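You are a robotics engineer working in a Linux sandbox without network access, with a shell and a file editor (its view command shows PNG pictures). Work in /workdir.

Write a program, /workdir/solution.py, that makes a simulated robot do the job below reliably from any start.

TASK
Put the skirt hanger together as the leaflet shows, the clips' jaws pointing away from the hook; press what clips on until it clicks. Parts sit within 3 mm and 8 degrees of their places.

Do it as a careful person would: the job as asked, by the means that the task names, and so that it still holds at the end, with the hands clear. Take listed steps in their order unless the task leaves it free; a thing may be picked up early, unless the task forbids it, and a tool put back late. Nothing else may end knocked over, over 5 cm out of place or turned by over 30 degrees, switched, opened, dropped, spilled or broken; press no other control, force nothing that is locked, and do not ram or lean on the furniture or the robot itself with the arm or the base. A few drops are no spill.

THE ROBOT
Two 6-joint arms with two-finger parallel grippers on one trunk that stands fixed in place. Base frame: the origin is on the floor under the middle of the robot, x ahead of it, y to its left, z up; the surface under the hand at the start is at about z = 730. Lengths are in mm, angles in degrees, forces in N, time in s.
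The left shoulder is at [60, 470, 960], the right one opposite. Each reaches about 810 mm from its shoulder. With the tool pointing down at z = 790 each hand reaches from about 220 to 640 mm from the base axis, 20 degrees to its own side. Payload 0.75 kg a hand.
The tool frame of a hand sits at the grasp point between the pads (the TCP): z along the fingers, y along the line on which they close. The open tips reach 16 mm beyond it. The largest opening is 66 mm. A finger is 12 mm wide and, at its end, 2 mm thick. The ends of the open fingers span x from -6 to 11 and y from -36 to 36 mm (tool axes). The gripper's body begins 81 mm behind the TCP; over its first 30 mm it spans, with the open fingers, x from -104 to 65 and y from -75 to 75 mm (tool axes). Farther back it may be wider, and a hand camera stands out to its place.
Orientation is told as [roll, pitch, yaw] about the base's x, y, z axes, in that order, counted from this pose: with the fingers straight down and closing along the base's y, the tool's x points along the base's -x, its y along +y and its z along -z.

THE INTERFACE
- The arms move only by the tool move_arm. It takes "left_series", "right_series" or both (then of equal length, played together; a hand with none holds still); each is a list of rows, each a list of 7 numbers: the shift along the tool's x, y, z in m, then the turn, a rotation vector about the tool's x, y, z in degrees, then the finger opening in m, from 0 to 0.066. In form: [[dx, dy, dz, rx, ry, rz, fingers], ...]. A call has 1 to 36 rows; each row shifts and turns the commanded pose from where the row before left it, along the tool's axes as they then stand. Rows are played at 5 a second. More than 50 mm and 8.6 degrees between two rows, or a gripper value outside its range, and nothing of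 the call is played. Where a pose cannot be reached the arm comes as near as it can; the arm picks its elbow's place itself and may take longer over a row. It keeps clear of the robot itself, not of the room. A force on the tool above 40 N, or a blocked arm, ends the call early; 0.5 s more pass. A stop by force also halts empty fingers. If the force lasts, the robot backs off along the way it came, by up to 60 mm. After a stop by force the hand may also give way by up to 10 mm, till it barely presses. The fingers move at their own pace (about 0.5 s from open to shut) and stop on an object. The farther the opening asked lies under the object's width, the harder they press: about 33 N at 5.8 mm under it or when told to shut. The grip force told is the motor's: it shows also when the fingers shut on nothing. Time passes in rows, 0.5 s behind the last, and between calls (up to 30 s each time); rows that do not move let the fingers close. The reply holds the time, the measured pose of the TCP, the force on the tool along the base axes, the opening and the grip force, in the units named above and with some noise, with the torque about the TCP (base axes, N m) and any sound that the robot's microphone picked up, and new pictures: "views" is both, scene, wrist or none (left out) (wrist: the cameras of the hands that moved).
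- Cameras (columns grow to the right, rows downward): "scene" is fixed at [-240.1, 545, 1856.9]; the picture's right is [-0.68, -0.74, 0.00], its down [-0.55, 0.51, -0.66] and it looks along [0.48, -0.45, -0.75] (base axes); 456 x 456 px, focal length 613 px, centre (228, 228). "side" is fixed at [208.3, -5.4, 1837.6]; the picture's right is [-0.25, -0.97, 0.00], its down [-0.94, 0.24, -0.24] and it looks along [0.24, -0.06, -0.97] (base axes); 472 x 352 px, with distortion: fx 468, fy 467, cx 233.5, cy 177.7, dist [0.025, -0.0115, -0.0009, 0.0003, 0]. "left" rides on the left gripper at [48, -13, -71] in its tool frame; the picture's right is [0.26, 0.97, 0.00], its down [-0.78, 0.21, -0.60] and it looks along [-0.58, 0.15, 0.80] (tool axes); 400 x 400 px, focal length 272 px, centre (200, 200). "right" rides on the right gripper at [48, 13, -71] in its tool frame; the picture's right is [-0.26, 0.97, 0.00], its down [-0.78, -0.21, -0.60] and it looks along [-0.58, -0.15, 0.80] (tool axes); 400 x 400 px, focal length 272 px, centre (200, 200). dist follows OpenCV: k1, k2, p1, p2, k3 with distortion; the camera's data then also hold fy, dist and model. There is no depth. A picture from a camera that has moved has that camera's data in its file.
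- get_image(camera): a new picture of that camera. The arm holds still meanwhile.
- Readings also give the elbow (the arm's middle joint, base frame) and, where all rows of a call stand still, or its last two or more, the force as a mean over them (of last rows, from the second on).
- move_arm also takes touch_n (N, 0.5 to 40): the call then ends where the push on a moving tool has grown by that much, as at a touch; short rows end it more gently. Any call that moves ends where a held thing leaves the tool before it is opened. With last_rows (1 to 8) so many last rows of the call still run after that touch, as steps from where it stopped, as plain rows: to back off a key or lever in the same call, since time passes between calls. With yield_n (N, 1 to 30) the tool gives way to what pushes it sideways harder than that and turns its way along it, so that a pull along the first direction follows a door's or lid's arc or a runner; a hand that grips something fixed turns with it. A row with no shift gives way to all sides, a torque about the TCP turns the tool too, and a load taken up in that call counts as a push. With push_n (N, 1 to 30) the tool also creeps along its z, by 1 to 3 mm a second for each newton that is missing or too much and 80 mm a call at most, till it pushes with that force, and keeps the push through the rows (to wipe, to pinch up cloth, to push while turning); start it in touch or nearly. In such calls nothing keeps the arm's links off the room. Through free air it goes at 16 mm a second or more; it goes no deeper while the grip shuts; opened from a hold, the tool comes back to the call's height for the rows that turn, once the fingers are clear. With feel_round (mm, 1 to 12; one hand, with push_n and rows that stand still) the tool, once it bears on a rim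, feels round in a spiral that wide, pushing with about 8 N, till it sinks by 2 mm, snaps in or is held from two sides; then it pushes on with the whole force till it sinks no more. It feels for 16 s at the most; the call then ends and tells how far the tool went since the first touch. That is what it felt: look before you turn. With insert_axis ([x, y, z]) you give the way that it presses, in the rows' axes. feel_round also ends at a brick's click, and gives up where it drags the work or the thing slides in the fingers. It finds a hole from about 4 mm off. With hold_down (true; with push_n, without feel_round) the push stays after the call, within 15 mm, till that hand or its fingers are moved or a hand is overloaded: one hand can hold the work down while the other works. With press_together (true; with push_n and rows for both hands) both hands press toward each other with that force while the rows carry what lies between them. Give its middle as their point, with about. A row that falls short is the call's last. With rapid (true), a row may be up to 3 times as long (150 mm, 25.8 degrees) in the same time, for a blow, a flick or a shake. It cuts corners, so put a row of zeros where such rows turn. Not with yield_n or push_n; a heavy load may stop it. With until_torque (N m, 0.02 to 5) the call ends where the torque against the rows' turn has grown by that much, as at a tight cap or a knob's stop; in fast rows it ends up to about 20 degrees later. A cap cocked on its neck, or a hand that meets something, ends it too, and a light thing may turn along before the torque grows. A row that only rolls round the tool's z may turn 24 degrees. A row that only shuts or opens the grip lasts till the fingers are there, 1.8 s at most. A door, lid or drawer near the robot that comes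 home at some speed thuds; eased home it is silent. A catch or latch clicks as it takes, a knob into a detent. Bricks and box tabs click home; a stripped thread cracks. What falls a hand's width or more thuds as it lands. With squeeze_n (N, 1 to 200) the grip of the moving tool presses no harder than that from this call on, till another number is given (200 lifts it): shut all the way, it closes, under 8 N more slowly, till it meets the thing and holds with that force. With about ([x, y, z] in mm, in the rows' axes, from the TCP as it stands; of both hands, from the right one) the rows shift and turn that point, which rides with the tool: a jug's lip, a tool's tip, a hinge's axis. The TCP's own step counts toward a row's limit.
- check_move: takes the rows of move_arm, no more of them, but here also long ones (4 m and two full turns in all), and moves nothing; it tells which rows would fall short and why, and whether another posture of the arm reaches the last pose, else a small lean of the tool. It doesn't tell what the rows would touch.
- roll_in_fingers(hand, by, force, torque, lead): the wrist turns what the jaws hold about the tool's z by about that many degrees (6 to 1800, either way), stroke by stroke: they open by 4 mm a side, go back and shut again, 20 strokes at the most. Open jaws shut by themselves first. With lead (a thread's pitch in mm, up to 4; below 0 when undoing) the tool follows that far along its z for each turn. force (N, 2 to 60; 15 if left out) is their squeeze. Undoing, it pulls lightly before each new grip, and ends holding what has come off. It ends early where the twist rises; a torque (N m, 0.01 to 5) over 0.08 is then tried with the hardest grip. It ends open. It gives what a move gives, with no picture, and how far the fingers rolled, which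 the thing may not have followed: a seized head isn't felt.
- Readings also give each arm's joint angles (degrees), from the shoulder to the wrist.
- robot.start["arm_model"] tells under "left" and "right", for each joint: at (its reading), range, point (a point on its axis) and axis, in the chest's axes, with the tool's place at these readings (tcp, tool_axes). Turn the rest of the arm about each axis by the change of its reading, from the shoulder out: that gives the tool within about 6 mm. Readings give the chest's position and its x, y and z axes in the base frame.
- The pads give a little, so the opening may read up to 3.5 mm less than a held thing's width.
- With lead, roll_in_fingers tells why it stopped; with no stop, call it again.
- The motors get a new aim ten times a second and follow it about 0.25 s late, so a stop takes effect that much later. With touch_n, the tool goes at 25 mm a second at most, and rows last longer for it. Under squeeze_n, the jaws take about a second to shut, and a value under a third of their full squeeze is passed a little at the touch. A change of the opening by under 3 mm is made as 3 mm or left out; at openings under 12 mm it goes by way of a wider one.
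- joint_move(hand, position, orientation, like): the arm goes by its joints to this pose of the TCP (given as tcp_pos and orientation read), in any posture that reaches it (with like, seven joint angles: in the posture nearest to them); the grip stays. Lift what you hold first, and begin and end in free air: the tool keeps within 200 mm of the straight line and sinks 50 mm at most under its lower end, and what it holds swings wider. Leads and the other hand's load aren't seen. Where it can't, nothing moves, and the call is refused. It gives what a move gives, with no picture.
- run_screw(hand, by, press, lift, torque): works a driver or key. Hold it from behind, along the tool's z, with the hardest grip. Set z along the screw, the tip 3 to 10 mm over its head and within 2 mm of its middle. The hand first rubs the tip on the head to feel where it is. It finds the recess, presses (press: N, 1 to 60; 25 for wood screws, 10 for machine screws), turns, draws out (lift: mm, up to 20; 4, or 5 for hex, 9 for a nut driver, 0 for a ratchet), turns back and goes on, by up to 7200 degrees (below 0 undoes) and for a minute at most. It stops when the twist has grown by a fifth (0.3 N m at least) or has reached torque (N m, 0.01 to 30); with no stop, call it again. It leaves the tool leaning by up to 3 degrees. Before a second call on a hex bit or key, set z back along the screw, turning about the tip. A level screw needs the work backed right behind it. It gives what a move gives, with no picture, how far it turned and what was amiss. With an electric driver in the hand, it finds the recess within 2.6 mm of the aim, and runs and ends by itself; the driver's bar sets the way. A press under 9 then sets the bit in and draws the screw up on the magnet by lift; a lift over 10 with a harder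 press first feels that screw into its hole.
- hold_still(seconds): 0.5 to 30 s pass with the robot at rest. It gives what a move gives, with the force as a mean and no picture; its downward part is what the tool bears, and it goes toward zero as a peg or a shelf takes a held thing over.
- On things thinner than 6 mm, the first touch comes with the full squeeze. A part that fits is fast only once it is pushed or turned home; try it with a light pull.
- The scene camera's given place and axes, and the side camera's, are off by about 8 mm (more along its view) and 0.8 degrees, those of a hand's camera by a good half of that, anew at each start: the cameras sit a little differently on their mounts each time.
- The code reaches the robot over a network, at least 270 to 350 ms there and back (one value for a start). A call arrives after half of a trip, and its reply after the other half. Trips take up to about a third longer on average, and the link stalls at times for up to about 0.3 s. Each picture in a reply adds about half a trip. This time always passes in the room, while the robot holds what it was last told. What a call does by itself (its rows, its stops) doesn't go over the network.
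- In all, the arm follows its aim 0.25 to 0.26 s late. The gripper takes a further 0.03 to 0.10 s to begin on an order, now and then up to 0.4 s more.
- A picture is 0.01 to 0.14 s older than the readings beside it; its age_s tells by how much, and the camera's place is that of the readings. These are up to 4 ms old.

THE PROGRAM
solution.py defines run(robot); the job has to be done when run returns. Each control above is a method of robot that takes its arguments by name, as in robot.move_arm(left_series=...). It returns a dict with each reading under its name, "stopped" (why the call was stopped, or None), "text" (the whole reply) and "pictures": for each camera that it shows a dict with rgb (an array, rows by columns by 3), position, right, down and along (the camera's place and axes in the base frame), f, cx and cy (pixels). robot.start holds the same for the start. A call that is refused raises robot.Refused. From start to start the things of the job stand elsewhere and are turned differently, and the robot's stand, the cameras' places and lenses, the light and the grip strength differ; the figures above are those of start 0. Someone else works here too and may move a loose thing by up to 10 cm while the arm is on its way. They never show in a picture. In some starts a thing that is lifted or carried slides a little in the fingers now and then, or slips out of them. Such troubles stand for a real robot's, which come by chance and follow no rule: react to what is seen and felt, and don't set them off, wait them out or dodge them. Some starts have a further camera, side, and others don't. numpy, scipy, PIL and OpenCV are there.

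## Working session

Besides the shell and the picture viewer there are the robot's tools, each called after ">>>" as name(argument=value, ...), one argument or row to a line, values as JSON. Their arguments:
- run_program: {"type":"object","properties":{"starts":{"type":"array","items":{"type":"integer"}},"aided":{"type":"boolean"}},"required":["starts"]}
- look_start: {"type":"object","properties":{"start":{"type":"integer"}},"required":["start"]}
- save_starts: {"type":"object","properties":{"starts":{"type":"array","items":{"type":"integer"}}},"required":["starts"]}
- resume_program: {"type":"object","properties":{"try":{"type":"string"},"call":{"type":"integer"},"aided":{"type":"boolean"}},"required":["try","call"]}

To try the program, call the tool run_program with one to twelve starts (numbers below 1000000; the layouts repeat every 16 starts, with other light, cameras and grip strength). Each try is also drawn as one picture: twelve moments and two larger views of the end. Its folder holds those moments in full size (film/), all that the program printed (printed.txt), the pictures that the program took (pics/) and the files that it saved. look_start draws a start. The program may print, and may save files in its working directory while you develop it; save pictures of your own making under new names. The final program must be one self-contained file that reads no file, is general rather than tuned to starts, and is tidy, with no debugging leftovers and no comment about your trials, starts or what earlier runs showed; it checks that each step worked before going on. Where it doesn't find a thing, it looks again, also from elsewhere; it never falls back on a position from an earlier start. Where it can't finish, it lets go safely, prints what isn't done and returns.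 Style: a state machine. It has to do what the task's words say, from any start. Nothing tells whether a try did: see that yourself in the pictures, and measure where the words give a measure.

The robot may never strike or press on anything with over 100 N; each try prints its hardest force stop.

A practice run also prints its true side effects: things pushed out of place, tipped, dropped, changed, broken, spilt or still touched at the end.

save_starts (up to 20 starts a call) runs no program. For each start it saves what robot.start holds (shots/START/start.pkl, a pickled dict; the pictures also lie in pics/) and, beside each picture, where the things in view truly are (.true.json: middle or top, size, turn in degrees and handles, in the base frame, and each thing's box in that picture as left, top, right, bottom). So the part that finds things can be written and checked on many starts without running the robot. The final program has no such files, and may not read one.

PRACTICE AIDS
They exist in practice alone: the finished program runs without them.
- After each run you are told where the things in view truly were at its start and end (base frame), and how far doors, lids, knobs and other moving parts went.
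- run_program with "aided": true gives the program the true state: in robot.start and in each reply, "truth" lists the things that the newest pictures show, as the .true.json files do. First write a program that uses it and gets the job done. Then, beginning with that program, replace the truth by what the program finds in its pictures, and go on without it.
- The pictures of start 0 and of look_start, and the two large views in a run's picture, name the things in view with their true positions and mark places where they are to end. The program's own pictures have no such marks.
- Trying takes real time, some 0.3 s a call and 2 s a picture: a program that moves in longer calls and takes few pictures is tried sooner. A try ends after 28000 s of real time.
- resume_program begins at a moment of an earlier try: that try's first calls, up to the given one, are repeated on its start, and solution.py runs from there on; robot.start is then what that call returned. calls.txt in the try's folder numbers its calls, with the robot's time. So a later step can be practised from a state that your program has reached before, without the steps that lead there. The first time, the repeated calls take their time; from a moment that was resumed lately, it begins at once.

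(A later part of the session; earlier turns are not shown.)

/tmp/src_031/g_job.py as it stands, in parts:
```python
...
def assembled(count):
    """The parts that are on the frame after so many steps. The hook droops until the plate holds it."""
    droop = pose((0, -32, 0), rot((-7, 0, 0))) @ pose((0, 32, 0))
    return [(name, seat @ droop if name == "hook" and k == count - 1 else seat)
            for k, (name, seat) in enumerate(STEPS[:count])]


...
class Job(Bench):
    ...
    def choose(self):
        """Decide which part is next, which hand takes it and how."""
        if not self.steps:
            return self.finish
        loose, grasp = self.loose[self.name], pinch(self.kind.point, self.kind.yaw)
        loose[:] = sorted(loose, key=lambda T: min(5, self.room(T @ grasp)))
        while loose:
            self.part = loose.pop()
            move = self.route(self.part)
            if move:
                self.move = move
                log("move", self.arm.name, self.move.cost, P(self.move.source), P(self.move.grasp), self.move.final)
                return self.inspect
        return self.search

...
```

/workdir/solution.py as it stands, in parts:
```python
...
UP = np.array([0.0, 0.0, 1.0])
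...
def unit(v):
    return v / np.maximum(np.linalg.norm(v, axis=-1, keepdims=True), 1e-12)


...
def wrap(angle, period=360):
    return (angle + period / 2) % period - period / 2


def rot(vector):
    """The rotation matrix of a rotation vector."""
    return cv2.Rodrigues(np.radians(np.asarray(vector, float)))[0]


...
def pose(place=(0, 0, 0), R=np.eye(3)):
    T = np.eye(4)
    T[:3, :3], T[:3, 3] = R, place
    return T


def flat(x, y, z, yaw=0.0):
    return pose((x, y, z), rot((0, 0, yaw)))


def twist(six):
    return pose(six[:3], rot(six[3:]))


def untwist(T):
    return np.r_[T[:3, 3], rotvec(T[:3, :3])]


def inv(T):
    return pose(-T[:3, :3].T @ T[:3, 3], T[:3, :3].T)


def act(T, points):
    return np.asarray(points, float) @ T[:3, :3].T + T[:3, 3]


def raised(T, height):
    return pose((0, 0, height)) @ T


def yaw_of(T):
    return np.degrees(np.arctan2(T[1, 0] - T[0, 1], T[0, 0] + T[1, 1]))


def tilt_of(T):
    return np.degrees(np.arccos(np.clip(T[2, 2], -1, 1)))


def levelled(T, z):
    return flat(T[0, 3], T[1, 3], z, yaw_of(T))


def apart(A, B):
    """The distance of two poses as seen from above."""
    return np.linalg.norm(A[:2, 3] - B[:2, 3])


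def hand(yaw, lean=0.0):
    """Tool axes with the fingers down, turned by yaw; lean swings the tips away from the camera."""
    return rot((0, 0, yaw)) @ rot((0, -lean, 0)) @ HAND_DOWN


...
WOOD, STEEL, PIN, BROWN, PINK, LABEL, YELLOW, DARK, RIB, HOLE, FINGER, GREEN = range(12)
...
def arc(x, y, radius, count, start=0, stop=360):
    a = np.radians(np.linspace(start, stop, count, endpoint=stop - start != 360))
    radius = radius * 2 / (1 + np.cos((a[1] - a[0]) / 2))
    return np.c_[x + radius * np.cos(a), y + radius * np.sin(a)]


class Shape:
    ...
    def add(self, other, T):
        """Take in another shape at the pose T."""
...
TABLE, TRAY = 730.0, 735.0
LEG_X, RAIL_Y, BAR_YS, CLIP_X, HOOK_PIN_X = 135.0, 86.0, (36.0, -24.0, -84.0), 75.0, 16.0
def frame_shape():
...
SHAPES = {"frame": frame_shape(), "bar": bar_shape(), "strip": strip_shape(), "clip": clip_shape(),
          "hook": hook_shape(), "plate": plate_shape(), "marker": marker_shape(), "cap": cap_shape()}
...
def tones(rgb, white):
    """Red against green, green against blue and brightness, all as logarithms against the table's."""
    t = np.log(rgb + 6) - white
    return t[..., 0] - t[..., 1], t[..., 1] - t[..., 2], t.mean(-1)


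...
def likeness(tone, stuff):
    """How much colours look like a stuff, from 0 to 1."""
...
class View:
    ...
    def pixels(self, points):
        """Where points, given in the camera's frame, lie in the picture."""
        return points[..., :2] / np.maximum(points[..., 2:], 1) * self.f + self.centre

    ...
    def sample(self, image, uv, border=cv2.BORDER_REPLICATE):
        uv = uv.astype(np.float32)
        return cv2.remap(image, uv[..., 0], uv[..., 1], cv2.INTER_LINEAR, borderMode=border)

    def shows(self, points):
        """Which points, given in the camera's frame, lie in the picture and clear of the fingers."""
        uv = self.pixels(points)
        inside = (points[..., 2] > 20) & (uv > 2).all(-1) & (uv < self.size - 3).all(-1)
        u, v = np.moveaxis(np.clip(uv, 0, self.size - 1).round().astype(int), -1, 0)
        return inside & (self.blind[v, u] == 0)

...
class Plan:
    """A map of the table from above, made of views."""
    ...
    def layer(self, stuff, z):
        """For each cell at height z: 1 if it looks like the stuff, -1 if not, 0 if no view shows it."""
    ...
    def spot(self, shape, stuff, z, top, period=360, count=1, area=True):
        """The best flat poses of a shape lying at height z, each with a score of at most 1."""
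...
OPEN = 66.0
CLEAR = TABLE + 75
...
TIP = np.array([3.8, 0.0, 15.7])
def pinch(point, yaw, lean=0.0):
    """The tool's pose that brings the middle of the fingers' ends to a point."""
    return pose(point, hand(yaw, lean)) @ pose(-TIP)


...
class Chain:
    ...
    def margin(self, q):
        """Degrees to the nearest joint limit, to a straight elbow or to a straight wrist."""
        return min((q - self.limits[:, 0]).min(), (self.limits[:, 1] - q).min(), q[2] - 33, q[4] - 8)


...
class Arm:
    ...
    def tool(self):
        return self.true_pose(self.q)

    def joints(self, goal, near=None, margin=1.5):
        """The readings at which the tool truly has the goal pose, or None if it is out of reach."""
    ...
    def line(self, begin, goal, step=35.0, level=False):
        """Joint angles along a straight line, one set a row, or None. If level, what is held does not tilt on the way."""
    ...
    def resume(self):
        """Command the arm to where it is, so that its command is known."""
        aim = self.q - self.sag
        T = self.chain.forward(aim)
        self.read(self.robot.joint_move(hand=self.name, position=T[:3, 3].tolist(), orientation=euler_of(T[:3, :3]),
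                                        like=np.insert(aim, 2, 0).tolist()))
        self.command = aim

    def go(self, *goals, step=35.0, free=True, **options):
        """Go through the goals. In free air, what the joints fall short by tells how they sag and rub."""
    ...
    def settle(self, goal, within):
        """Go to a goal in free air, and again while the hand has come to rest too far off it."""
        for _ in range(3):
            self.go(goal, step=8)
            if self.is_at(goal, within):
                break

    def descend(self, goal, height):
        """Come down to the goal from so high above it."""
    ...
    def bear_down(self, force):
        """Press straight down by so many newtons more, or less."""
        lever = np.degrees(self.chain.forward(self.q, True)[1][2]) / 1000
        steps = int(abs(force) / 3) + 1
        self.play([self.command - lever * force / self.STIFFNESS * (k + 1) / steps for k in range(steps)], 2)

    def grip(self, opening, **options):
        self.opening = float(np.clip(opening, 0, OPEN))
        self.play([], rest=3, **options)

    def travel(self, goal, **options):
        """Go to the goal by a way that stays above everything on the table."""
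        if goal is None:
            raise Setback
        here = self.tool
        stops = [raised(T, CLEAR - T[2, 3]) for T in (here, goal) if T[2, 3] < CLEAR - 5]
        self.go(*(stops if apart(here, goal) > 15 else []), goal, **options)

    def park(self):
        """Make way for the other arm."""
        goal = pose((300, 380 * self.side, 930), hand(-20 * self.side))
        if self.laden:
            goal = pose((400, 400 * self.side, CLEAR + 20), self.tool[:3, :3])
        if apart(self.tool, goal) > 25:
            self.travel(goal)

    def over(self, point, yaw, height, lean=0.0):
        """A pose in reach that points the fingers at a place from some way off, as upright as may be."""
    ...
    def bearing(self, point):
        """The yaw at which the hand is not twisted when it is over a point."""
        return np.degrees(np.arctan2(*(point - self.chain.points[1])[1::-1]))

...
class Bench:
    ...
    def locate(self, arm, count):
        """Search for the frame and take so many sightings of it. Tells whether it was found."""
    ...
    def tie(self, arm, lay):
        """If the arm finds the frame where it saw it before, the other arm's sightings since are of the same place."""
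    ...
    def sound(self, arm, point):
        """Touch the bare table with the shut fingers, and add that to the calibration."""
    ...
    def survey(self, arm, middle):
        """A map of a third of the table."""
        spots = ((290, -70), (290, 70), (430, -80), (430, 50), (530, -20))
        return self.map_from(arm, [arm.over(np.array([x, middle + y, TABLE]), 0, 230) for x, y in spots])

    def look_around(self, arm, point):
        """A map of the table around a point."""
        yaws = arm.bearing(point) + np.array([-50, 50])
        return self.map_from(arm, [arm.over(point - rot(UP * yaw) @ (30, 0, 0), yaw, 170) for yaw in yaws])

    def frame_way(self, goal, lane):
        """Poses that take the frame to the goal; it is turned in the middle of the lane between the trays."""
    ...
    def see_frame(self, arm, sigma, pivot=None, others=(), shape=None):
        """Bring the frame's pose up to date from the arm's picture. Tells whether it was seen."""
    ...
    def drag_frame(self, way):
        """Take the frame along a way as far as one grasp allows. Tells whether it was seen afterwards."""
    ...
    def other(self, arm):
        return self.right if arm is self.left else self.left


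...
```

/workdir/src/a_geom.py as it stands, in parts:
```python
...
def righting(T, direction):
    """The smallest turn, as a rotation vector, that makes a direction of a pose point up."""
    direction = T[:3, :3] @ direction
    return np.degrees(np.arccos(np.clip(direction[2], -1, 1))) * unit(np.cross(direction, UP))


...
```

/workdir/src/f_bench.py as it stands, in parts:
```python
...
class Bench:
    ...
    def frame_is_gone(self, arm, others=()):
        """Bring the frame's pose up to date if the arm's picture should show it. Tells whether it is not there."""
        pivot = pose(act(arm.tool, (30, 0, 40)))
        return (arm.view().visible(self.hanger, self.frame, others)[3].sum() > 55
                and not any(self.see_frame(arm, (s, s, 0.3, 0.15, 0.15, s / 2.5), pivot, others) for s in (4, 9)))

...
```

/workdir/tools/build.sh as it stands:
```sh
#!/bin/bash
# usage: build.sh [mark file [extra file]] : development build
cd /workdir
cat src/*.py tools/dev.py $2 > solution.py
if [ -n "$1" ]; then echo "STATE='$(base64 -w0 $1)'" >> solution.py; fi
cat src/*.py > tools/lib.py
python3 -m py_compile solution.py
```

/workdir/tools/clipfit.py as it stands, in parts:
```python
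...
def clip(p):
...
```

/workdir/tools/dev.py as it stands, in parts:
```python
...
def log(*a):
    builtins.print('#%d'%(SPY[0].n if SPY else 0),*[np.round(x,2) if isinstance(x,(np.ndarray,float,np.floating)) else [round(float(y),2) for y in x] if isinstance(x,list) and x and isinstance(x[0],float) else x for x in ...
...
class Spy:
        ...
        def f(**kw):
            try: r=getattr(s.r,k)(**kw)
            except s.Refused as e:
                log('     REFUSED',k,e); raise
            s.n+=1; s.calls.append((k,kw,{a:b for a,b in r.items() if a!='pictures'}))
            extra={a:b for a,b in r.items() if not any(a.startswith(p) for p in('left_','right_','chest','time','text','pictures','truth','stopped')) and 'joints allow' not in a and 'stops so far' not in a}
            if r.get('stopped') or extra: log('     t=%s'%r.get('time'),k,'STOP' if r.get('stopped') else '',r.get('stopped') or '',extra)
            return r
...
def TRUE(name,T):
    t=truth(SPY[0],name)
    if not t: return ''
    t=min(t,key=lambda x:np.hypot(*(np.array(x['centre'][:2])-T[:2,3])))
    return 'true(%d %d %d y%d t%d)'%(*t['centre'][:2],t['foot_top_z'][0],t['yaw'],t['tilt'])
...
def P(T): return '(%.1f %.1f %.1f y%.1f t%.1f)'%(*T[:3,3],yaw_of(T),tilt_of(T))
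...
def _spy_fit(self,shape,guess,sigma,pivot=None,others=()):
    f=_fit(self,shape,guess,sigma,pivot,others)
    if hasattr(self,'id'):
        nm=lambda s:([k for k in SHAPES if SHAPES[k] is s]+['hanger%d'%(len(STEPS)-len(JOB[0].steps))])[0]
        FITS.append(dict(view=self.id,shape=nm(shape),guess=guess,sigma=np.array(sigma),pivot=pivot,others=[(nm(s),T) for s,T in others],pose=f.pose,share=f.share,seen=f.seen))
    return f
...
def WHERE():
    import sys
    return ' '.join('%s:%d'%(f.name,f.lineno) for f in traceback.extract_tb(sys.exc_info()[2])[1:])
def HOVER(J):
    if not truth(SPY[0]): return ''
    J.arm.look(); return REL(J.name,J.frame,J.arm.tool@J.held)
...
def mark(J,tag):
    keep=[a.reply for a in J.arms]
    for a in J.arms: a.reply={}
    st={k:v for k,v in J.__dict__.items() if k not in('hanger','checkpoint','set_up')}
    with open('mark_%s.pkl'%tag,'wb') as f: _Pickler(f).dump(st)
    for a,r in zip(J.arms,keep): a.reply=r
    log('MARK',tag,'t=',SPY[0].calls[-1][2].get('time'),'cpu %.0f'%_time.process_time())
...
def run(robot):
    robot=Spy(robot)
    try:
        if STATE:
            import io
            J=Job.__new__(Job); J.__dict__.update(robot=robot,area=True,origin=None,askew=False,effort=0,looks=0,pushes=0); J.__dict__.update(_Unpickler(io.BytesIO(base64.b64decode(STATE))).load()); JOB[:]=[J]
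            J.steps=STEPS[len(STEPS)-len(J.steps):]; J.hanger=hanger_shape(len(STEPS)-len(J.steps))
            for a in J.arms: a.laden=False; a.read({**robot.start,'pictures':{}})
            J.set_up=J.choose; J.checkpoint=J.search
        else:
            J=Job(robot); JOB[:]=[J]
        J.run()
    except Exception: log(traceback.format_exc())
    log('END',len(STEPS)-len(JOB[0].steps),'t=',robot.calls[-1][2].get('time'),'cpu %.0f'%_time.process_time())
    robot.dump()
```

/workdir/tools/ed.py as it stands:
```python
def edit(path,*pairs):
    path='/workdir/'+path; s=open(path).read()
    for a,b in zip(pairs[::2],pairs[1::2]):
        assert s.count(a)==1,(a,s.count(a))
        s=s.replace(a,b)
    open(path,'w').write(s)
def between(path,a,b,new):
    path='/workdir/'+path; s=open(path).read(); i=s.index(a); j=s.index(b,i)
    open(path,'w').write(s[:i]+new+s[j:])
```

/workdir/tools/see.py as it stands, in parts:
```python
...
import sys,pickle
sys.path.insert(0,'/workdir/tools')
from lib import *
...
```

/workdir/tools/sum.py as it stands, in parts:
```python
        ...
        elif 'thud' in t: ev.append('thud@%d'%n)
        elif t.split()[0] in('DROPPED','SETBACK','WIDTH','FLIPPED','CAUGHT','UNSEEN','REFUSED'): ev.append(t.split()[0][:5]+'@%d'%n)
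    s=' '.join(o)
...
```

```bash
cd /workdir; git rm -q x 2>/dev/null; rm src/g_job.py; cat > src/g_work.py <<'E'
# ---------------------------------------------------------------------------- the parts and their ways

# stuff, lying, top: what a part looks like, at what height it is laid out, and how tall it is.
# period: the turn after which it is the same again.
# point, yaw, width: where and how turned the fingers' ends take it for its seat, and how wide it is there.
# play: how far from that point it may be taken just to be moved.
# ahead: how far the hand moves toward its camera's side to look straight down on what has to fit.
# aside, high: how far sideways, and how high over the table, the part is held to see the seat past it.
# rim: how high above its seat the part is when it just touches what it goes onto.
# middle, span: its holes or the ends of its slot lie at middle - span and middle + span.
# clicks: whether it clips on.
Kind = namedtuple("Kind", "stuff lying top period point yaw width play ahead aside high rim middle span clicks")
KINDS = {
    "bar": Kind(STEEL, TRAY + 8, 5.4, 180, (0, 0, -1.5), 0, 11.8, (25, 0), 106, 18, 38, 13.1, 0, (135, 0), False),
    "strip": Kind(BROWN, TRAY + 8, 8.8, 180, (0, 0, 2.5), 90, 18, (0, 25), -28, 22, 32, 7.4, 0, (0, 60), True),
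    "clip": Kind(PINK, TRAY, 17.5, 360, (0, 0.9, 4), 0, 47, (0, 11), -20, 0, 30, 10.5, 10.5, (12, 0), True),
    "hook": Kind(DARK, TRAY + 8, 7, 360, (0, -43, 2), 90, 54, (0, 0), -28, 0, 32, 13.4, -43, (16, 0), False),
    "plate": Kind(BROWN, TRAY, 8.6, 180, (0, 0, 2.5), 0, 23.8, (18, 0), -20, 28, 34, 5.2, 0, (16, 0), True),
    "marker": Kind(YELLOW, TRAY, 16.8, 180, (0, 0, 7), 90, 25.7, (0, 0), -22, 0, 30, 11.8, 0, (0, 10), True),
    "cap": Kind(DARK, TRAY, 14, 30, (0, 0, 4), 0, 21.7, (0, 0), -25, 0, 30, 7.8, 0, (0, 0), True)}

# The leaflet's steps: each part and its seat on the frame.
STEPS = ([("bar", flat(0, y, 7.6)) for y in BAR_YS]
         + [("strip", flat(k * LEG_X, BAR_YS[1], 13)) for k in (1, -1)]
         + [("clip", flat(k * CLIP_X, y - 10.5, 2.5)) for y in BAR_YS for k in (-1, 1)]
         + [("hook", flat(0, RAIL_Y + 43, 7.8)), ("plate", flat(0, RAIL_Y, 16)), ("marker", flat(0, 114, 4.2))]
         + [("cap", flat(k * LEG_X, RAIL_Y, 7.8)) for k in (-1, 1)])

# Where a part is laid down to be taken anew: the long ones on the frame, where both hands reach, the others beside it.
STAGES = {"bar": flat(0, -54, 7.6), "strip": flat(-111, BAR_YS[1], 13)}
ASIDE = flat(85, 148, 0, 90)

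# An arm takes a part at the source with a grasp and brings it to a target on the frame, which is its seat if final.
Move = namedtuple("Move", "cost arm source grasp width target final")


def hanger_shape(count):
    """The frame after so many steps. Until the plate holds it, the hook droops and is no guide to the frame's place."""
    shape, droop = frame_shape(), pose((0, -32, 0), rot((-7, 0, 0))) @ pose((0, 32, 0))
    for k, (name, seat) in enumerate(STEPS[:count], 1):
        fast = name != "hook" or k < count
        shape.add(SHAPES[name], seat if fast else seat @ droop, fast)
    return shape


class Work(Bench):
    """What is known of the parts, how the next one can be moved, and how it is seen."""

    def __init__(self, robot):
        super().__init__(robot)
        self.done = 0
        self.loose = {name: [] for name in KINDS}
        self.move = self.held = self.appears = self.taken = None
        self.fumbles = 0

    @property
    def name(self):
        return STEPS[self.done][0]

    @property
    def seat(self):
        return STEPS[self.done][1]

    @property
    def stage(self):
        return STAGES.get(self.name, ASIDE)

    @property
    def kind(self):
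        return KINDS[self.name]

    @property
    def shape(self):
        return SHAPES[self.name]

    @property
    def arm(self):
        return self.move.arm

    @property
    def target(self):
        return self.frame @ self.move.target

    @property
    def placed(self):
        return [(name, self.frame @ seat) for name, seat in STEPS[:self.done]]

    @property
    def lying(self):
        return [(name, T) for name, poses in self.loose.items() for T in poses]

    def nearest(self, part):
        return min(self.arms, key=lambda arm: np.linalg.norm(part[:3, 3] - arm.chain.points[1]))

    # ------------------------------------------------------------------------ choosing moves

    def reaches(self, arm, start, goal):
        """Tells whether the arm can carry a part from one pose of its tool to another."""
        begin, end = (raised(T, LOW + 20 - T[2, 3]) for T in (start, goal))
        return (arm.joints(goal, margin=3) is not None and arm.joints(begin) is not None
                and arm.line(arm.joints(begin), end, level=True) is not None)

    def lookout(self, arm, tool, aside=0.0):
        """The tool's pose shifted so that the camera looks straight down on the part's place, as far as it reaches."""
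        along = unit(tool[:3, 0] * (1, 1, 0))
        ahead = self.kind.ahead - 36 * (tool[:3, 2] @ along)
        goals = (pose(along * shift + np.cross(along, UP) * aside * arm.side) @ tool for shift in (ahead, 0.6 * ahead))
        return next((T for T in goals if arm.joints(raised(T, CLEAR - T[2, 3]), margin=4) is not None
                     and arm.joints(T, margin=4) is not None), tool)

    def room(self, tool, width):
        """How far the fingers may stand off a part on each side before they meet another part or the hanger."""
        near = [act(inv(tool) @ T, SHAPES[name].points) for name, T in self.lying if apart(T, tool) < 160]
        x, y, z = np.vstack(near + [act(inv(tool) @ self.frame, self.hanger.points)]).T
        up = TIP[2] - z
        beside = (up > -1.5) & (x > -3 - 0.36 * up) & (x < 11 + 0.2 * up)
        return (np.abs(y) - 2.1 - 0.44 * up)[beside].min(initial=99) - width / 2

    def cramp(self, tool, width):
        """The cost of a grasp for want of room. After bad grasps, chance has a say so that another one is tried."""
        return 4 * max(0, 5 - self.room(tool, width)) + 12 * self.fumbles * self.random.random()

    def easiest(self, moves):
        return next((m for m in sorted(moves, key=lambda m: m.cost)
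                     if self.reaches(m.arm, m.source @ m.grasp, self.frame @ m.target @ m.grasp)), None)

    def level_move(self, arm, source, target, final):
        """The easiest way for an arm to take the upright part from a pose to a place on the frame, or None."""
        kind, moves = self.kind, []
        spins = [flat(0, 0, 0, spin) for spin in range(0, 360, kind.period)]

        def strains(poses, base, grasp):
            qs = [(T, arm.joints(base @ T @ grasp)) for T in poses]
            return [(T, 2 * max(0, 12 - arm.chain.margin(q)) + 0.02 * abs(q[5])) for T, q in qs if q is not None]

        def poor_view(tool):
            return 0.4 * max(0, abs(kind.ahead) - 20 - apart(self.lookout(arm, raised(tool, 25)), tool))

        for turn, lean in product((0, 180)[:1 + (len(spins) < 3)], (0, 8, -8, 16, -16, 24, -24, 32)):
            grasp = pinch(kind.point, kind.yaw + turn, lean)
            starts = [(T, cost + self.cramp(T @ grasp, kind.width))
                      for T, cost in strains([source @ spin for spin in spins], np.eye(4), grasp)]
            goals = [(T, cost + poor_view(self.frame @ T @ grasp))
                     for T, cost in strains([target @ spin for spin in spins], self.frame, grasp)]
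            moves += [Move(abs(lean) + a + b, arm, start, grasp, kind.width, goal, final)
                      for (start, a), (goal, b) in product(starts, goals)]
        return self.easiest(moves)

    def route(self, source):
        """The first move on the upright part's easiest way to its seat, or None."""
        stage, moves = self.frame @ self.stage, []
        for arm in self.arms:
            moves.append(self.level_move(arm, source, self.seat, True))
            if self.name in STAGES and apart(source, stage) > 30:
                first = self.level_move(arm, source, self.stage, False)
                second = first and self.level_move(self.other(arm), stage, self.seat, True)
                moves.append(second and first._replace(cost=12 + 0.2 * first.cost + second.cost))
        return min(filter(None, moves), key=lambda m: m.cost, default=None)

    def holds(self, part):
        """Grasps of the part however it lies, each with the width between the pads and a cost."""
        size, play = self.shape.size, np.array([*self.kind.play, 0])
        middle = np.array([*self.kind.point[:2], size[2] / 2])
        up = part[2, :3]
        for axis, sense, shift, depth in product(np.eye(3), (1, -1), (0, 1, -1), (0.75, 0.1)):
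            if size @ axis > 56 or abs(up @ axis) > 0.55 or shift and not np.cross(play, axis).any():
                continue
            down = unit(axis * (up @ axis) - up)
            half = (size / 2 / np.maximum(np.abs(down), 0.01)).min()
            axes = np.c_[np.cross(sense * axis, down), sense * axis, down]
            for lean in (0, 20, -20, 38, -38) if half * (1 + depth) > 5 else ():
                tips = middle + shift * play + down * (depth * half - 0.06 * abs(lean))
                grasp = pose(tips, axes @ rot((0, lean, 0))) @ pose(-TIP)
                yield grasp, size @ axis, self.cramp(part @ grasp, size @ axis) + 8 * (abs(shift) + 0.75 - depth)

    def rests(self, part):
        """Poses at the stage from which the part falls upright, or onto a face nearer to that, each with a cost."""
        size = self.shape.size
        for up in np.vstack([np.eye(3), -np.eye(3)]):
            turn, tall = righting(part, up), size @ np.abs(up)
            angle = np.linalg.norm(turn) if part[2, :3] @ up > -0.7 else np.inf
            wide = size @ np.abs(np.cross(up, unit(turn) @ part[:3, :3]))
            for short in (0, min(angle, np.degrees(np.arctan2(wide, tall)) - 18)) if angle < 180 else ():
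                heading = yaw_of(pose(R=rot(turn)) @ part)
                R = rot(unit(turn) * (angle - max(0, short))) @ part[:3, :3]
                for spin in range(0, 360, 180 if size.max() > 100 else 45):
                    T = pose(R=rot(UP * (spin - heading)) @ R) @ pose(-self.shape.centre)
                    yield self.stage @ raised(T, -self.shape.heights(T)[0]), (1 - up[2]) * (40 + tall) + 0.3 * short

    def asides(self, arm, source, grasp, width, cost, rests):
        """The moves that bring the part with a grasp to one of the rests."""
        tilts = [(target, price, 180 - tilt_of(target @ grasp)) for target, price in rests]
        cost += 0.01 * (180 - tilt_of(source @ grasp)) ** 2
        return [Move(cost + price + 0.01 * tilt ** 2, arm, source, grasp, width, target, False)
                for target, price, tilt in tilts if tilt < 48]

    def rescue(self, part):
        """The easiest way to lay aside a part that lies askew, has tumbled or is hemmed in, or None."""
        if self.kind.period < 90:
            part = part @ flat(0, 0, 0, np.degrees(np.arctan2(-part[2, 0], part[2, 1])))
        rests = list(self.rests(part))
        return self.easiest(move for grasp, width, cost in self.holds(part) for arm in self.arms
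                            if arm.joints(part @ grasp, margin=4) is not None
                            for move in self.asides(arm, part, grasp, width, cost, rests))

    # ------------------------------------------------------------------------ seeing the part

    def fit_lying(self, view, guess, others=(), attempts=60):
        """Fit the part near a guess: as guessed if that will do, else tilted, else tumbled. It may lie either way round."""
        shape, random = self.shape, self.random
        centre, length = pose(shape.centre), shape.size[:2].max()
        along = np.eye(3)[shape.size[:2].argmax()]
        turns = {"clip": (0, 180), "marker": (0, 90), "cap": range(0, 180, 30)}.get(self.name, (0,))
        pivot = pose(act(guess, self.kind.point))
        best = max((view.fit(shape, guess @ centre @ flat(0, 0, 0, turn) @ inv(centre), (5, 5, 3, 0.7, 0.7, 4), pivot,
                             others) for turn in turns[:2]), key=lambda fit: fit.share)
        merit, seen, swing = best.share + 0.1, best.seen, min(20, 1200 / length)
        for attempt in range(attempts):
            if best.share > 0.78:
                break
            roll = random.normal() * 15 if attempt < 12 or length > 100 and attempt % 4 else random.uniform(-180, 180)
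            R = rot(UP * random.choice(turns)) @ rot(np.cross(along, UP) * random.normal() * swing) @ rot(along * roll)
            middle = guess @ centre @ pose(along * random.normal() * length / 18, R)
            sight = unit(view.camera[:3, 3] - middle[:3, 3])
            rise = TABLE + random.uniform(0, 13) - shape.heights(middle @ inv(centre))[0]
            middle = pose(sight * rise / sight[2]) @ middle
            fit = view.fit(shape, middle @ inv(centre), (6, 6, 6, *np.where(along, 10, swing / 2)), middle, others)
            if fit.share > merit and fit.seen > 0.6 * seen and -5 < shape.heights(fit.pose)[0] - TABLE < 28:
                best, merit = fit, fit.share
        return best

    def support(self, view, part):
        """The height of the flat place that the part lies upright on, or None if it does not."""
        ring = act(inv(view.camera) @ levelled(part, TRAY), np.c_[arc(0, 0, 35, 24), np.zeros(24)])
        green = likeness(tones(view.sample(view.rgb, view.pixels(ring)[None])[0], view.white), GREEN)
        if green[view.shows(ring)].sum() > 0.3 * view.shows(ring).sum():
            heights = [TRAY, self.kind.lying]
        else:
            heights = [TABLE, self.frame[2, 3] + self.stage[2, 3]]
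        height = min(heights, key=lambda z: abs(z - part[2, 3]))
        return height if abs(height - part[2, 3]) < 4 and tilt_of(part) < min(5, 630 / self.shape.size.max()) else None

    def miss(self, part):
        """How far beside and how far above their seats the holes of the part are."""
        holes = np.outer((-1, 1), (*self.kind.span, 0)) + (0, self.kind.middle, 0)
        seen = act(inv(self.frame @ self.seat) @ part, holes)
        off = min((seen[::k] - holes for k in (1, -1)[:1 + (self.kind.period < 360)]), key=np.linalg.norm)
        return np.abs(off[:, :2]).max(), off[:, 2].max()

    def fit_held(self, guess, slack=1.0):
        arm = self.arm
        return arm.view().fit(self.shape, arm.tool @ guess, np.array((1.5, 0.5, 1.5, 0.4, 1.5, 0.5)) * slack,
                              arm.tool @ pose(TIP))

    def holding(self):
        return self.arm.width > self.move.width - 5

    def see_held(self):
        """Take note of how far the part has slid since it was taken. Tells whether it was seen."""
        fit = self.fit_held(self.appears)
        if fit.share < 0.7:
            fit = max(fit, self.fit_held(self.appears, 4), key=lambda f: f.share)
        if fit.share < 0.45:
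            log("UNSEEN", fit.share)
            return False
        self.appears = inv(self.arm.tool) @ fit.pose
        sight = pose(TIP - 3 * UP, rot((0, -27, 0)))
        slide = untwist(inv(sight) @ self.appears @ inv(self.taken[1]) @ sight)
        log("held", fit.share, fit.seen, slide, self.arm.width)
        slide *= np.abs(slide) > (0.7, 0.7, 2, 1.5, 0.8, 1)
        self.held = sight @ twist(slide) @ inv(sight) @ self.taken[0]
        return True

    def over_target(self, height, offset=np.eye(4)):
        """The tool's pose that has the held part so high over its target."""
        return raised(self.target @ offset, height) @ inv(self.held)

    def hover(self):
        """How high over its target the held part is clear of the hanger."""
        return self.kind.high - self.shape.heights(self.move.target)[0]

    def standing(self):
        """The held part's pose in its target's frame, taken at the fingers."""
        point = pose((*self.kind.point[:2], 0))
        return untwist(inv(self.target @ point) @ self.arm.tool @ self.held @ point)

    def clicked(self):
        return any(sound in arm.heard for arm in self.arms for sound in ("snap", "click"))


E
cat > src/h_job.py <<'E'
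# ---------------------------------------------------------------------------- the job


class Job(Work):
    """The state machine: each state is a method that returns the next one."""
    PATIENCE = 100  # states for one step

    def __init__(self, robot):
        super().__init__(robot)
        self.checkpoint = self.set_up  # where the work goes on after a setback
        self.resume = self.touch_table  # where it goes on after the frame has been brought back
        self.lane = self.home = self.area = None
        self.part, self.leads = None, []  # where the next part is thought to lie, and where else it may
        self.astray = self.located = False
        self.effort = self.looks = self.tries = self.pushes = 0

    def run(self):
        state = self.set_up
        while state:
            log("STATE", state.__name__, STEPS[self.done % len(STEPS)][0])
            self.effort += 1
            try:
                state = self.give_up() if self.effort > self.PATIENCE else state()
            except (Setback, self.robot.Refused):
                log("SETBACK", WHERE())
                state = self.recover

    # ------------------------------------------------------------------------ getting ready

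    def set_up(self):
        """Calibrate the arms in turn, until both have seen the frame in one place."""
        lays = {}
        for arm in self.arms:
            arm.resume()
        for arm in (self.right, self.left) * 3:
            if arm in lays and self.tie(arm, lays[arm]):
                self.checkpoint, self.effort = self.map_table, 0
                return self.map_table
            if not self.locate(arm, 2 if arm in lays else 6):
                break
            lays[arm] = len(self.lays) - 1
        self.effort += 40
        return self.set_up

    def map_table(self):
        """Find the trays and the parts, and a place between the trays where both arms reach the frame."""
        right, left = self.survey(self.right, -430), self.survey(self.left, 240)
        trays = [plan.layer(GREEN, TRAY) > 0.5 for plan in (right, left)]
        right_ys, left_ys = (Plan.Y[tray.sum(1) > 40, 0] for tray in trays)
        if not (len(right_ys) and len(left_ys)):
            self.effort += 40
            return self.map_table
        far = Plan.X[0, trays[0].sum(0) > 40].max()
        self.lane = (right_ys.max() + left_ys.min()) / 2
        self.home = flat(370, np.clip(-110, right_ys.max() + 175, left_ys.min() - 168), TABLE, -90)
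        self.area = ((Plan.Y > right_ys.min() - 100) & (Plan.Y < left_ys.max() + 100)
                     & (Plan.X < far + np.where(Plan.Y < right_ys.max(), 70, 10)))
        for arm, ys in ((self.right, right_ys), (self.left, left_ys)):
            arm.berth, arm.wall, arm.leaflet = ys.mean(), right_ys.min() - 165, (far + 15, right_ys.max() + 20)
        log("trays", right_ys[[0, -1]], left_ys[[0, -1]], far)
        for name, kind in KINDS.items():
            count = sum(n == name for n, _ in STEPS)
            known = [act(T, corners) for n, T in self.lying if KINDS[n].stuff == kind.stuff
                     for *_, corners in SHAPES[n].blocks]
            found = (left if name in STAGES else right).spot(SHAPES[name], kind.stuff, kind.lying, kind.top,
                                                             kind.period, count, self.area, known)
            self.loose[name] = sorted((T for score, T in found if score > 0.3), key=lambda T: -apart(T, self.home))
            log(name, [(round(float(s), 2), P(T)) for s, T in found])
        self.checkpoint, self.effort = self.find_frame, 0
        return self.bring_frame

    def find_frame(self):
        """Look for the frame all over the table, with a hand that is free."""
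        free = [arm for arm in self.arms if not arm.laden]
        self.located = self.locate(self.right if self.right in free and self.effort < 50 else free[0], 2)
        self.effort += 3 if self.located else 40
        return self.bring_frame if self.located else self.find_frame

    def bring_frame(self):
        """Drag the frame to its place, unless the held part's target is still in reach."""
        laden = self.right.laden or self.left.laden
        if laden and self.reaches(self.arm, self.arm.tool, self.target @ self.move.grasp):
            return self.carry
        slack = 3 if self.touches and not laden else 1
        if apart(self.frame, self.home) > 10 * slack or abs(wrap(yaw_of(self.frame) - yaw_of(self.home))) > 5 * slack:
            return self.bring_frame if self.drag_frame(self.frame_way(self.home, self.lane)) else self.find_frame
        return self.carry if laden else self.resume

    def touch_table(self):
        """Feel how high the table is for each hand."""
        for arm in self.arms:
            self.other(arm).park()
            point = act(self.frame, (-70 * arm.side, 0, 0))
            arm.opening = OPEN
            arm.travel(arm.over(point, arm.bearing(point), 90), look=True)
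            if not self.see_frame(arm, (3, 3, 2, 0.5, 0.5, 1)):
                return self.find_frame
            for x, y in ((-95, -40), (-40, 30)):
                self.sound(arm, act(levelled(self.frame, TABLE), (x * arm.side, y, 0)))
            log("error", arm.error)
        self.checkpoint, self.located, self.effort = self.search, False, 0
        mark(self, "ready")
        return self.choose

    # ------------------------------------------------------------------------ taking a part

    def choose(self):
        """Decide which part is next. One that has gone astray comes first, since it may be in the way."""
        if self.done == len(STEPS):
            return self.finish
        loose, grasp = self.loose[self.name], pinch(self.kind.point, self.kind.yaw)
        if not self.leads and loose and not self.astray:
            parts, loose[:] = list(loose), []
            rooms = []
            for k, T in enumerate(parts):
                loose[:] = parts[:k] + parts[k + 1:]
                rooms.append(min(5, self.room(T @ grasp, self.kind.width)) + 0.01 * k)
            self.leads = [parts.pop(int(np.argmax(rooms)))]
            loose[:] = parts
        if not self.leads:
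            return self.search
        self.part = self.leads.pop()
        return self.inspect

    def search(self):
        """Look for the part: first around where it was last, then over each third of the table."""
        kind, rounds = self.kind, self.looks % 4
        self.looks += 1
        self.astray &= rounds < 3
        if rounds == 0 and self.part is not None:
            plan = self.look_around(self.nearest(self.part), self.part[:3, 3])
        else:
            sides = [(self.right, -430), (self.right, -160), (self.left, 240)]
            plan = self.survey(*sides[::-1 if self.name in STAGES else 1][rounds - 1])
            self.effort += 4
        known = [act(T, corners) for name, T in self.placed + self.lying if KINDS[name].stuff == kind.stuff
                 for *_, corners in SHAPES[name].blocks]
        found = plan.spot(self.shape, kind.stuff, TRAY + 3, kind.top, kind.period, 3, self.area, known)
        self.leads = [T for score, T in found[::-1] if score > max(0.4, 0.7 * found[0][0])]
        log("found", [(round(float(s), 2), P(T)) for s, T in found])
        return self.choose

    def inspect(self):
        """Find the part's exact pose from near by, and decide which hand takes it and how."""
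        part, move = self.part, None
        for _ in range(3):
            move = self.route(part) if tilt_of(part) < 5 else None
            arm = move.arm if move else self.nearest(part)
            point = act(part, self.kind.point)
            self.other(arm).park()
            arm.opening = OPEN
            if move:
                part = move.source
                log("move", arm.name, move.cost, P(move.source), P(move.grasp), move.final)
                goal = self.lookout(arm, raised(levelled(part, part[2, 3]) @ move.grasp, 32))
            else:
                goal = arm.over(point + rot(UP * arm.bearing(point)) @ (20, 0, 0), arm.bearing(point), 60)
            if goal is None:
                return self.choose
            arm.travel(goal, look=True)
            view, others = arm.view(), [(self.hanger, self.frame)]
            fit = self.fit_lying(view, part, others)
            log("inspect", fit.share, fit.seen, P(fit.pose), TRUE(self.name, fit.pose))
            if fit.share < 0.55 or fit.seen < 30 or self.is_placed(fit.pose):
                return self.choose
            if self.pushes < 3 and self.miss(fit.pose)[0] < 2.5 and tilt_of(fit.pose) < 20:
                self.move = self.route(self.frame @ self.seat)
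                return self.check if self.move else self.find_frame
            change, height = untwist(inv(part) @ fit.pose), self.support(view, fit.pose)
            part = fit.pose
            if height is not None:
                part = view.fit(self.shape, levelled(part, height), (2, 2, 0.1, 0.1, 0.1, 1),
                                pose(act(arm.tool, (30, 0, 45))), others).pose
            log("level", P(part), height)
            if np.linalg.norm(change[:2]) < 6 and np.linalg.norm(change[3:]) < 20:
                break
        else:
            move = None
        self.part = part
        self.loose[self.name] = [T for T in self.loose[self.name] if apart(T, part) > 10]
        cramped = move and self.room(part @ move.grasp, move.width) < 1 and apart(part, self.frame @ self.stage) > 15
        if height is None or not move or cramped or self.fumbles % 3 == 2:
            move = self.rescue(part)
            log("RESCUE", move and (move.arm.name, round(move.cost), P(move.source @ move.grasp), move.width,
                                    P(move.target), P(move.target @ move.grasp)))
            if not move:
                return self.choose
            self.part = move.source
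            self.other(move.arm).park()
            move.arm.opening = OPEN
            move.arm.travel(raised(move.source @ move.grasp, 35))
        self.move = move
        return self.pick

    def is_placed(self, part):
        return any(name == self.name and apart(T, part) < 8 and tilt_of(part) < 10 for name, T in self.placed)

    def pick(self):
        """Take the part, and note how it sits in the fingers."""
        arm, grasp, width = self.arm, self.move.grasp, self.move.width
        goal = self.part @ grasp
        bottom, top = self.shape.heights(self.part)
        arm.opening = min(OPEN, width + 2 * np.clip(self.room(goal, width) - 1.5, 3.5, 7.5))
        arm.go(raised(goal, 25), step=20)
        self.fumbles += 1
        arm.descend(goal, min(20, top - act(goal, TIP)[2] + 3))
        log("at", untwist(inv(goal) @ arm.tool), arm.force, arm.opening)
        arm.grip(0, look=True)
        log("grip", arm.width, arm.force)
        if abs(arm.width - width) > 4:
            log("WIDTH", arm.width)
            return self.recover
        off = untwist(pose(-TIP) @ inv(arm.tool) @ goal @ pose(TIP))
        part = arm.tool @ pose(TIP) @ twist(off * (1, 0, 1, 0, 1, 0)) @ pose(-TIP) @ inv(grasp)
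        self.appears = inv(arm.tool) @ part
        for _ in range(2):
            fit = self.fit_held(self.appears)
            self.appears = inv(arm.tool) @ fit.pose
        if self.move.final and self.name == "clip":
            if self.fit_held(self.appears @ flat(0, 1.8, 0, 180), 2).share > fit.share:
                log("FLIPPED")
                return self.recover
        off = untwist(pose(-TIP) @ self.appears @ inv(part) @ arm.tool @ pose(TIP))
        log("appears", off, fit.share)
        self.held = flat(*TIP, off[5]) @ pose(-TIP) @ inv(arm.tool) @ part
        self.taken = self.held, self.appears
        self.leads, self.astray = [], False
        self.fumbles = self.tries = self.looks = self.pushes = 0
        self.left.heard = self.right.heard = ""
        arm.hang = arm.tool[2, 3] - bottom + (6 if tilt_of(self.part) > 20 else 0)
        return self.lift

    def lift(self):
        """Lift the part. If it is caught on the hanger and takes that along, put it down again."""
        arm, start = self.arm, self.arm.tool
        on_seat = self.miss(self.part)[0] < 15 or not self.move.final and apart(self.part, self.frame) < 170
        arm.lift(25, look=on_seat)
        if on_seat and self.frame_is_gone(arm, [(self.shape, arm.tool @ self.held)]):
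            log("CAUGHT")
            arm.go(start, step=4, free=False)
            self.let_go(12)
            self.resume, self.fumbles, self.astray = self.search, 1, True
            return self.find_frame
        return self.carry

    # ------------------------------------------------------------------------ putting it in its place

    def carry(self):
        """Bring the part near its place, and look at both."""
        arm, expected = self.arm, self.target
        if not self.reaches(arm, arm.tool, self.over_target(0)):
            return self.set_aside
        self.other(arm).park()
        goal = self.lookout(arm, self.over_target(self.hover()), self.kind.aside)
        if apart(arm.tool, self.over_target(0)) < 20:
            arm.go(goal, step=12, look=True, free=False)
        else:
            arm.travel(goal, look=True)
        if not self.holding():
            return self.dropped
        seen, located, self.located = self.see_held(), self.located, False
        others = [(self.shape, arm.tool @ self.held)]
        if self.frame_is_gone(arm, others) and not located:
            return self.find_frame
        if apart(expected, self.target) > 12:
            return self.carry
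        if not self.move.final:
            return self.lay_down
        if self.name not in ("clip", "marker"):
            others += [(SHAPES[name], T) for name, T in self.placed]
            self.see_frame(arm, (1, 1, 0.1, 0.07, 0.07, 0.4), pose(act(arm.tool, (30, 0, 40))), others, SHAPES["frame"])
        return self.insert if seen else self.set_aside

    def set_aside(self):
        """Choose a place where the held part can be laid down and taken anew."""
        part = self.arm.tool @ self.held
        move = self.easiest(self.asides(self.arm, part, inv(self.held), self.move.width, 0, list(self.rests(part))))
        self.move = move or self.move._replace(target=inv(self.frame) @ levelled(part, LOW - 15), final=False)
        return self.carry if move else self.lay_down

    def lay_down(self):
        arm = self.arm
        arm.go(self.over_target(max(15, self.hover())))
        arm.settle(self.over_target(15), 2)
        arm.go(self.over_target(-1), step=4, free=False)
        log("laid", self.standing())
        up = np.eye(3)[np.abs(self.target[2, :3]).argmax()]
        centre = self.target @ pose(self.shape.centre)
        fallen = pose(centre[:3, 3], rot(righting(centre, up * np.sign(centre[2, :3]))) @ centre[:3, :3])
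        fallen = fallen @ pose(-self.shape.centre)
        self.part = raised(fallen, self.shape.heights(self.target)[0] - self.shape.heights(fallen)[0])
        self.leads, self.astray = [self.part], True
        self.let_go(12)
        return self.choose

    def insert(self):
        """Lower the part onto its seat. Each further try aims a little farther off."""
        arm, kind = self.arm, self.kind
        spread = min(1.3, 0.25 * max(0, self.tries - 1))
        offset = flat(*self.random.normal(size=2) * spread, 0, self.random.normal() * 0.25 * spread)
        arm.go(self.over_target(self.hover(), offset), step=20)
        for _ in range(6):
            arm.go(self.over_target(kind.rim + 3, offset), step=6)
            miss = self.standing() - untwist(offset)
            if np.hypot(miss[0], miss[1]) + max(kind.span) * np.radians(abs(miss[5])) < 0.9:
                break
        log("hover", self.standing(), HOVER(self))
        arm.go(self.over_target(max(-2, kind.rim - 6), offset), step=1.5, free=False)
        log("probe", self.standing(), arm.force)
        if self.standing()[2] < kind.rim - 2:
            arm.go(self.over_target(-2, offset), step=2, free=False)
            log("down", self.standing(), arm.force)
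            if self.standing()[2] < 3.5:
                log("IN", self.name, self.tries)
                return self.press
        self.tries += 1
        arm.lift(self.hover() - self.standing()[2], look=True)
        if not self.holding():
            return self.dropped
        return self.carry if self.tries < 12 else self.set_aside

    def press(self):
        self.part, self.astray = self.target, True
        self.press_on(24 if self.kind.clicks else 6)
        self.let_go(7)
        return self.check

    def push_home(self):
        """Press on the part with the tips of the shut fingers."""
        arm = self.arm
        self.pushes += 1
        goal = self.target @ pose((0, self.kind.middle, self.kind.top), self.move.grasp[:3, :3]) @ pose(-TIP)
        arm.opening = 0
        arm.go(raised(goal, 20))
        arm.settle(raised(goal, 6), 1.2)
        arm.go(goal, step=2, free=False)
        self.press_on(24 + 3 * self.pushes if self.kind.clicks else 9)
        arm.lift(20)
        arm.opening = OPEN
        return self.check

    def press_on(self, limit):
        """Press ever harder, until it clicks or the force has reached the limit."""
        arm, command = self.arm, self.arm.command
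        for _ in range(round(limit / 6)):
            if not self.clicked():
                arm.bear_down(6)
                log("press", self.standing(), arm.force)
        arm.play([command])

    def let_go(self, play):
        arm = self.arm
        arm.hang = None
        arm.grip(arm.width + play)
        arm.lift(20)
        arm.opening = OPEN

    def check(self):
        """See that the part is on its seat, and that it has clicked if it clips on."""
        arm, located, self.located = self.arm, self.located, False
        self.other(arm).park()
        goal = self.lookout(arm, raised(self.target @ self.move.grasp, 32))
        (arm.go if apart(arm.tool, self.target) < 60 else arm.travel)(goal, look=True)
        if self.frame_is_gone(arm, [(self.shape, self.target)]) and not located:
            self.resume = self.check
            return self.find_frame
        fit = self.fit_lying(arm.view(), self.target, attempts=0 if self.clicked() else 12)
        log("CHECK", self.name, fit.share, untwist(inv(self.target) @ fit.pose), TRUE(self.name, self.target))
        beside, above = self.miss(fit.pose)
        in_place = fit.share > 0.45 and beside < 3.5
        if not self.clicked() and (self.kind.clicks or not in_place or above > 2 + self.kind.rim / 2):
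            self.part, self.astray = self.target, True
            self.pushes += 3 * (not in_place)
            return self.push_home if self.pushes < 3 else self.search
        self.done += 1
        self.hanger = hanger_shape(self.done)
        self.part, self.leads, self.astray = None, [], False
        self.effort = self.looks = self.pushes = 0
        self.left.heard = self.right.heard = ""
        mark(self, self.done)
        return self.choose

    # ------------------------------------------------------------------------ setbacks and the end

    def dropped(self):
        """The fingers have lost the part."""
        log("DROPPED", P(self.arm.tool @ self.held))
        self.part, self.astray = levelled(self.arm.tool @ self.held, TRAY), True
        self.let_go(self.move.width + 10)
        return self.check if self.move.final and apart(self.part, self.target) < 10 else self.search

    def recover(self):
        """Get the hands clear after a stop or a bad grasp, and go on from what they hold."""
        for arm in self.arms:
            if not arm.laden and arm.tool[2, 3] < CLEAR - 20:
                self.astray = self.move is not None
                arm.grip(arm.width + 8)
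                arm.lift(30)
            if not arm.laden:
                arm.opening = OPEN
        if not (self.left.laden or self.right.laden):
            return self.check if self.clicked() and self.move and self.move.final else self.checkpoint
        self.arm.grip(0)
        if not self.holding():
            return self.dropped
        self.arm.lift(max(5, LOW + self.arm.hang - self.arm.tool[2, 3]))
        return self.bring_frame

    def give_up(self):
        """Put down what is held, and tell what is left to do."""
        print("Not done:", ", ".join(name for name, _ in STEPS[self.done:]) or "moving the hands away")
        for arm in self.arms:
            with suppress(Setback, self.robot.Refused):
                if arm.laden:
                    arm.go(raised(arm.tool, TABLE + arm.hang - arm.tool[2, 3]), step=5, free=False, touch_n=8)
            with suppress(Setback, self.robot.Refused):
                arm.hang = None
                arm.grip(arm.width + 15)
                arm.park()

    def finish(self):
        self.checkpoint = self.finish
        for arm in self.arms:
            arm.park()
        print("The hanger is assembled.")


def run(robot):
    Job(robot).run()
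E
cat > /tmp/e.py <<'E'
import sys; sys.path.insert(0,'/workdir/tools')
from ed import *
between('src/h_job.py','        loose, grasp = self.loose[self.name], pinch','        if not self.leads:\n            return self.search','''        loose, grasp = self.loose[self.name], pinch(self.kind.point, self.kind.yaw)
        if loose and not self.leads and not self.astray:
            loose[:] = sorted(loose, key=lambda T: min(5, self.room(T @ grasp, self.kind.width)))
            self.leads = [loose.pop()]
''')
edit('src/g_work.py','for name, T in self.lying if apart(T, tool) < 160]','for name, T in self.lying if 8 < apart(T, tool) < 160]')
edit('tools/dev.py',"['hanger%d'%(len(STEPS)-len(JOB[0].steps))]","['hanger%d'%JOB[0].done]",
"if k not in('hanger','checkpoint','set_up')","if k not in('hanger','checkpoint','set_up','resume')",
"J.__dict__.update(robot=robot,area=True,origin=None,askew=False,effort=0,looks=0,pushes=0);","J.__dict__.update(robot=robot);",
"J.steps=STEPS[len(STEPS)-len(J.steps):]; J.hanger=hanger_shape(len(STEPS)-len(J.steps))","J.hanger=hanger_shape(J.done)",
"a.laden=False; a.read","a.read","J.checkpoint=J.search","J.checkpoint=J.resume=J.search",
"log('END',len(STEPS)-len(JOB[0].steps)","log('END',JOB[0].done")
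edit('tools/sum.py',"'UNSEEN',","'UNSEEN','RESCUE',")
E
python3 /tmp/e.py; tools/build.sh; python3 -m pyflakes solution.py 2>/dev/null | head
```

```text
(no output)
```

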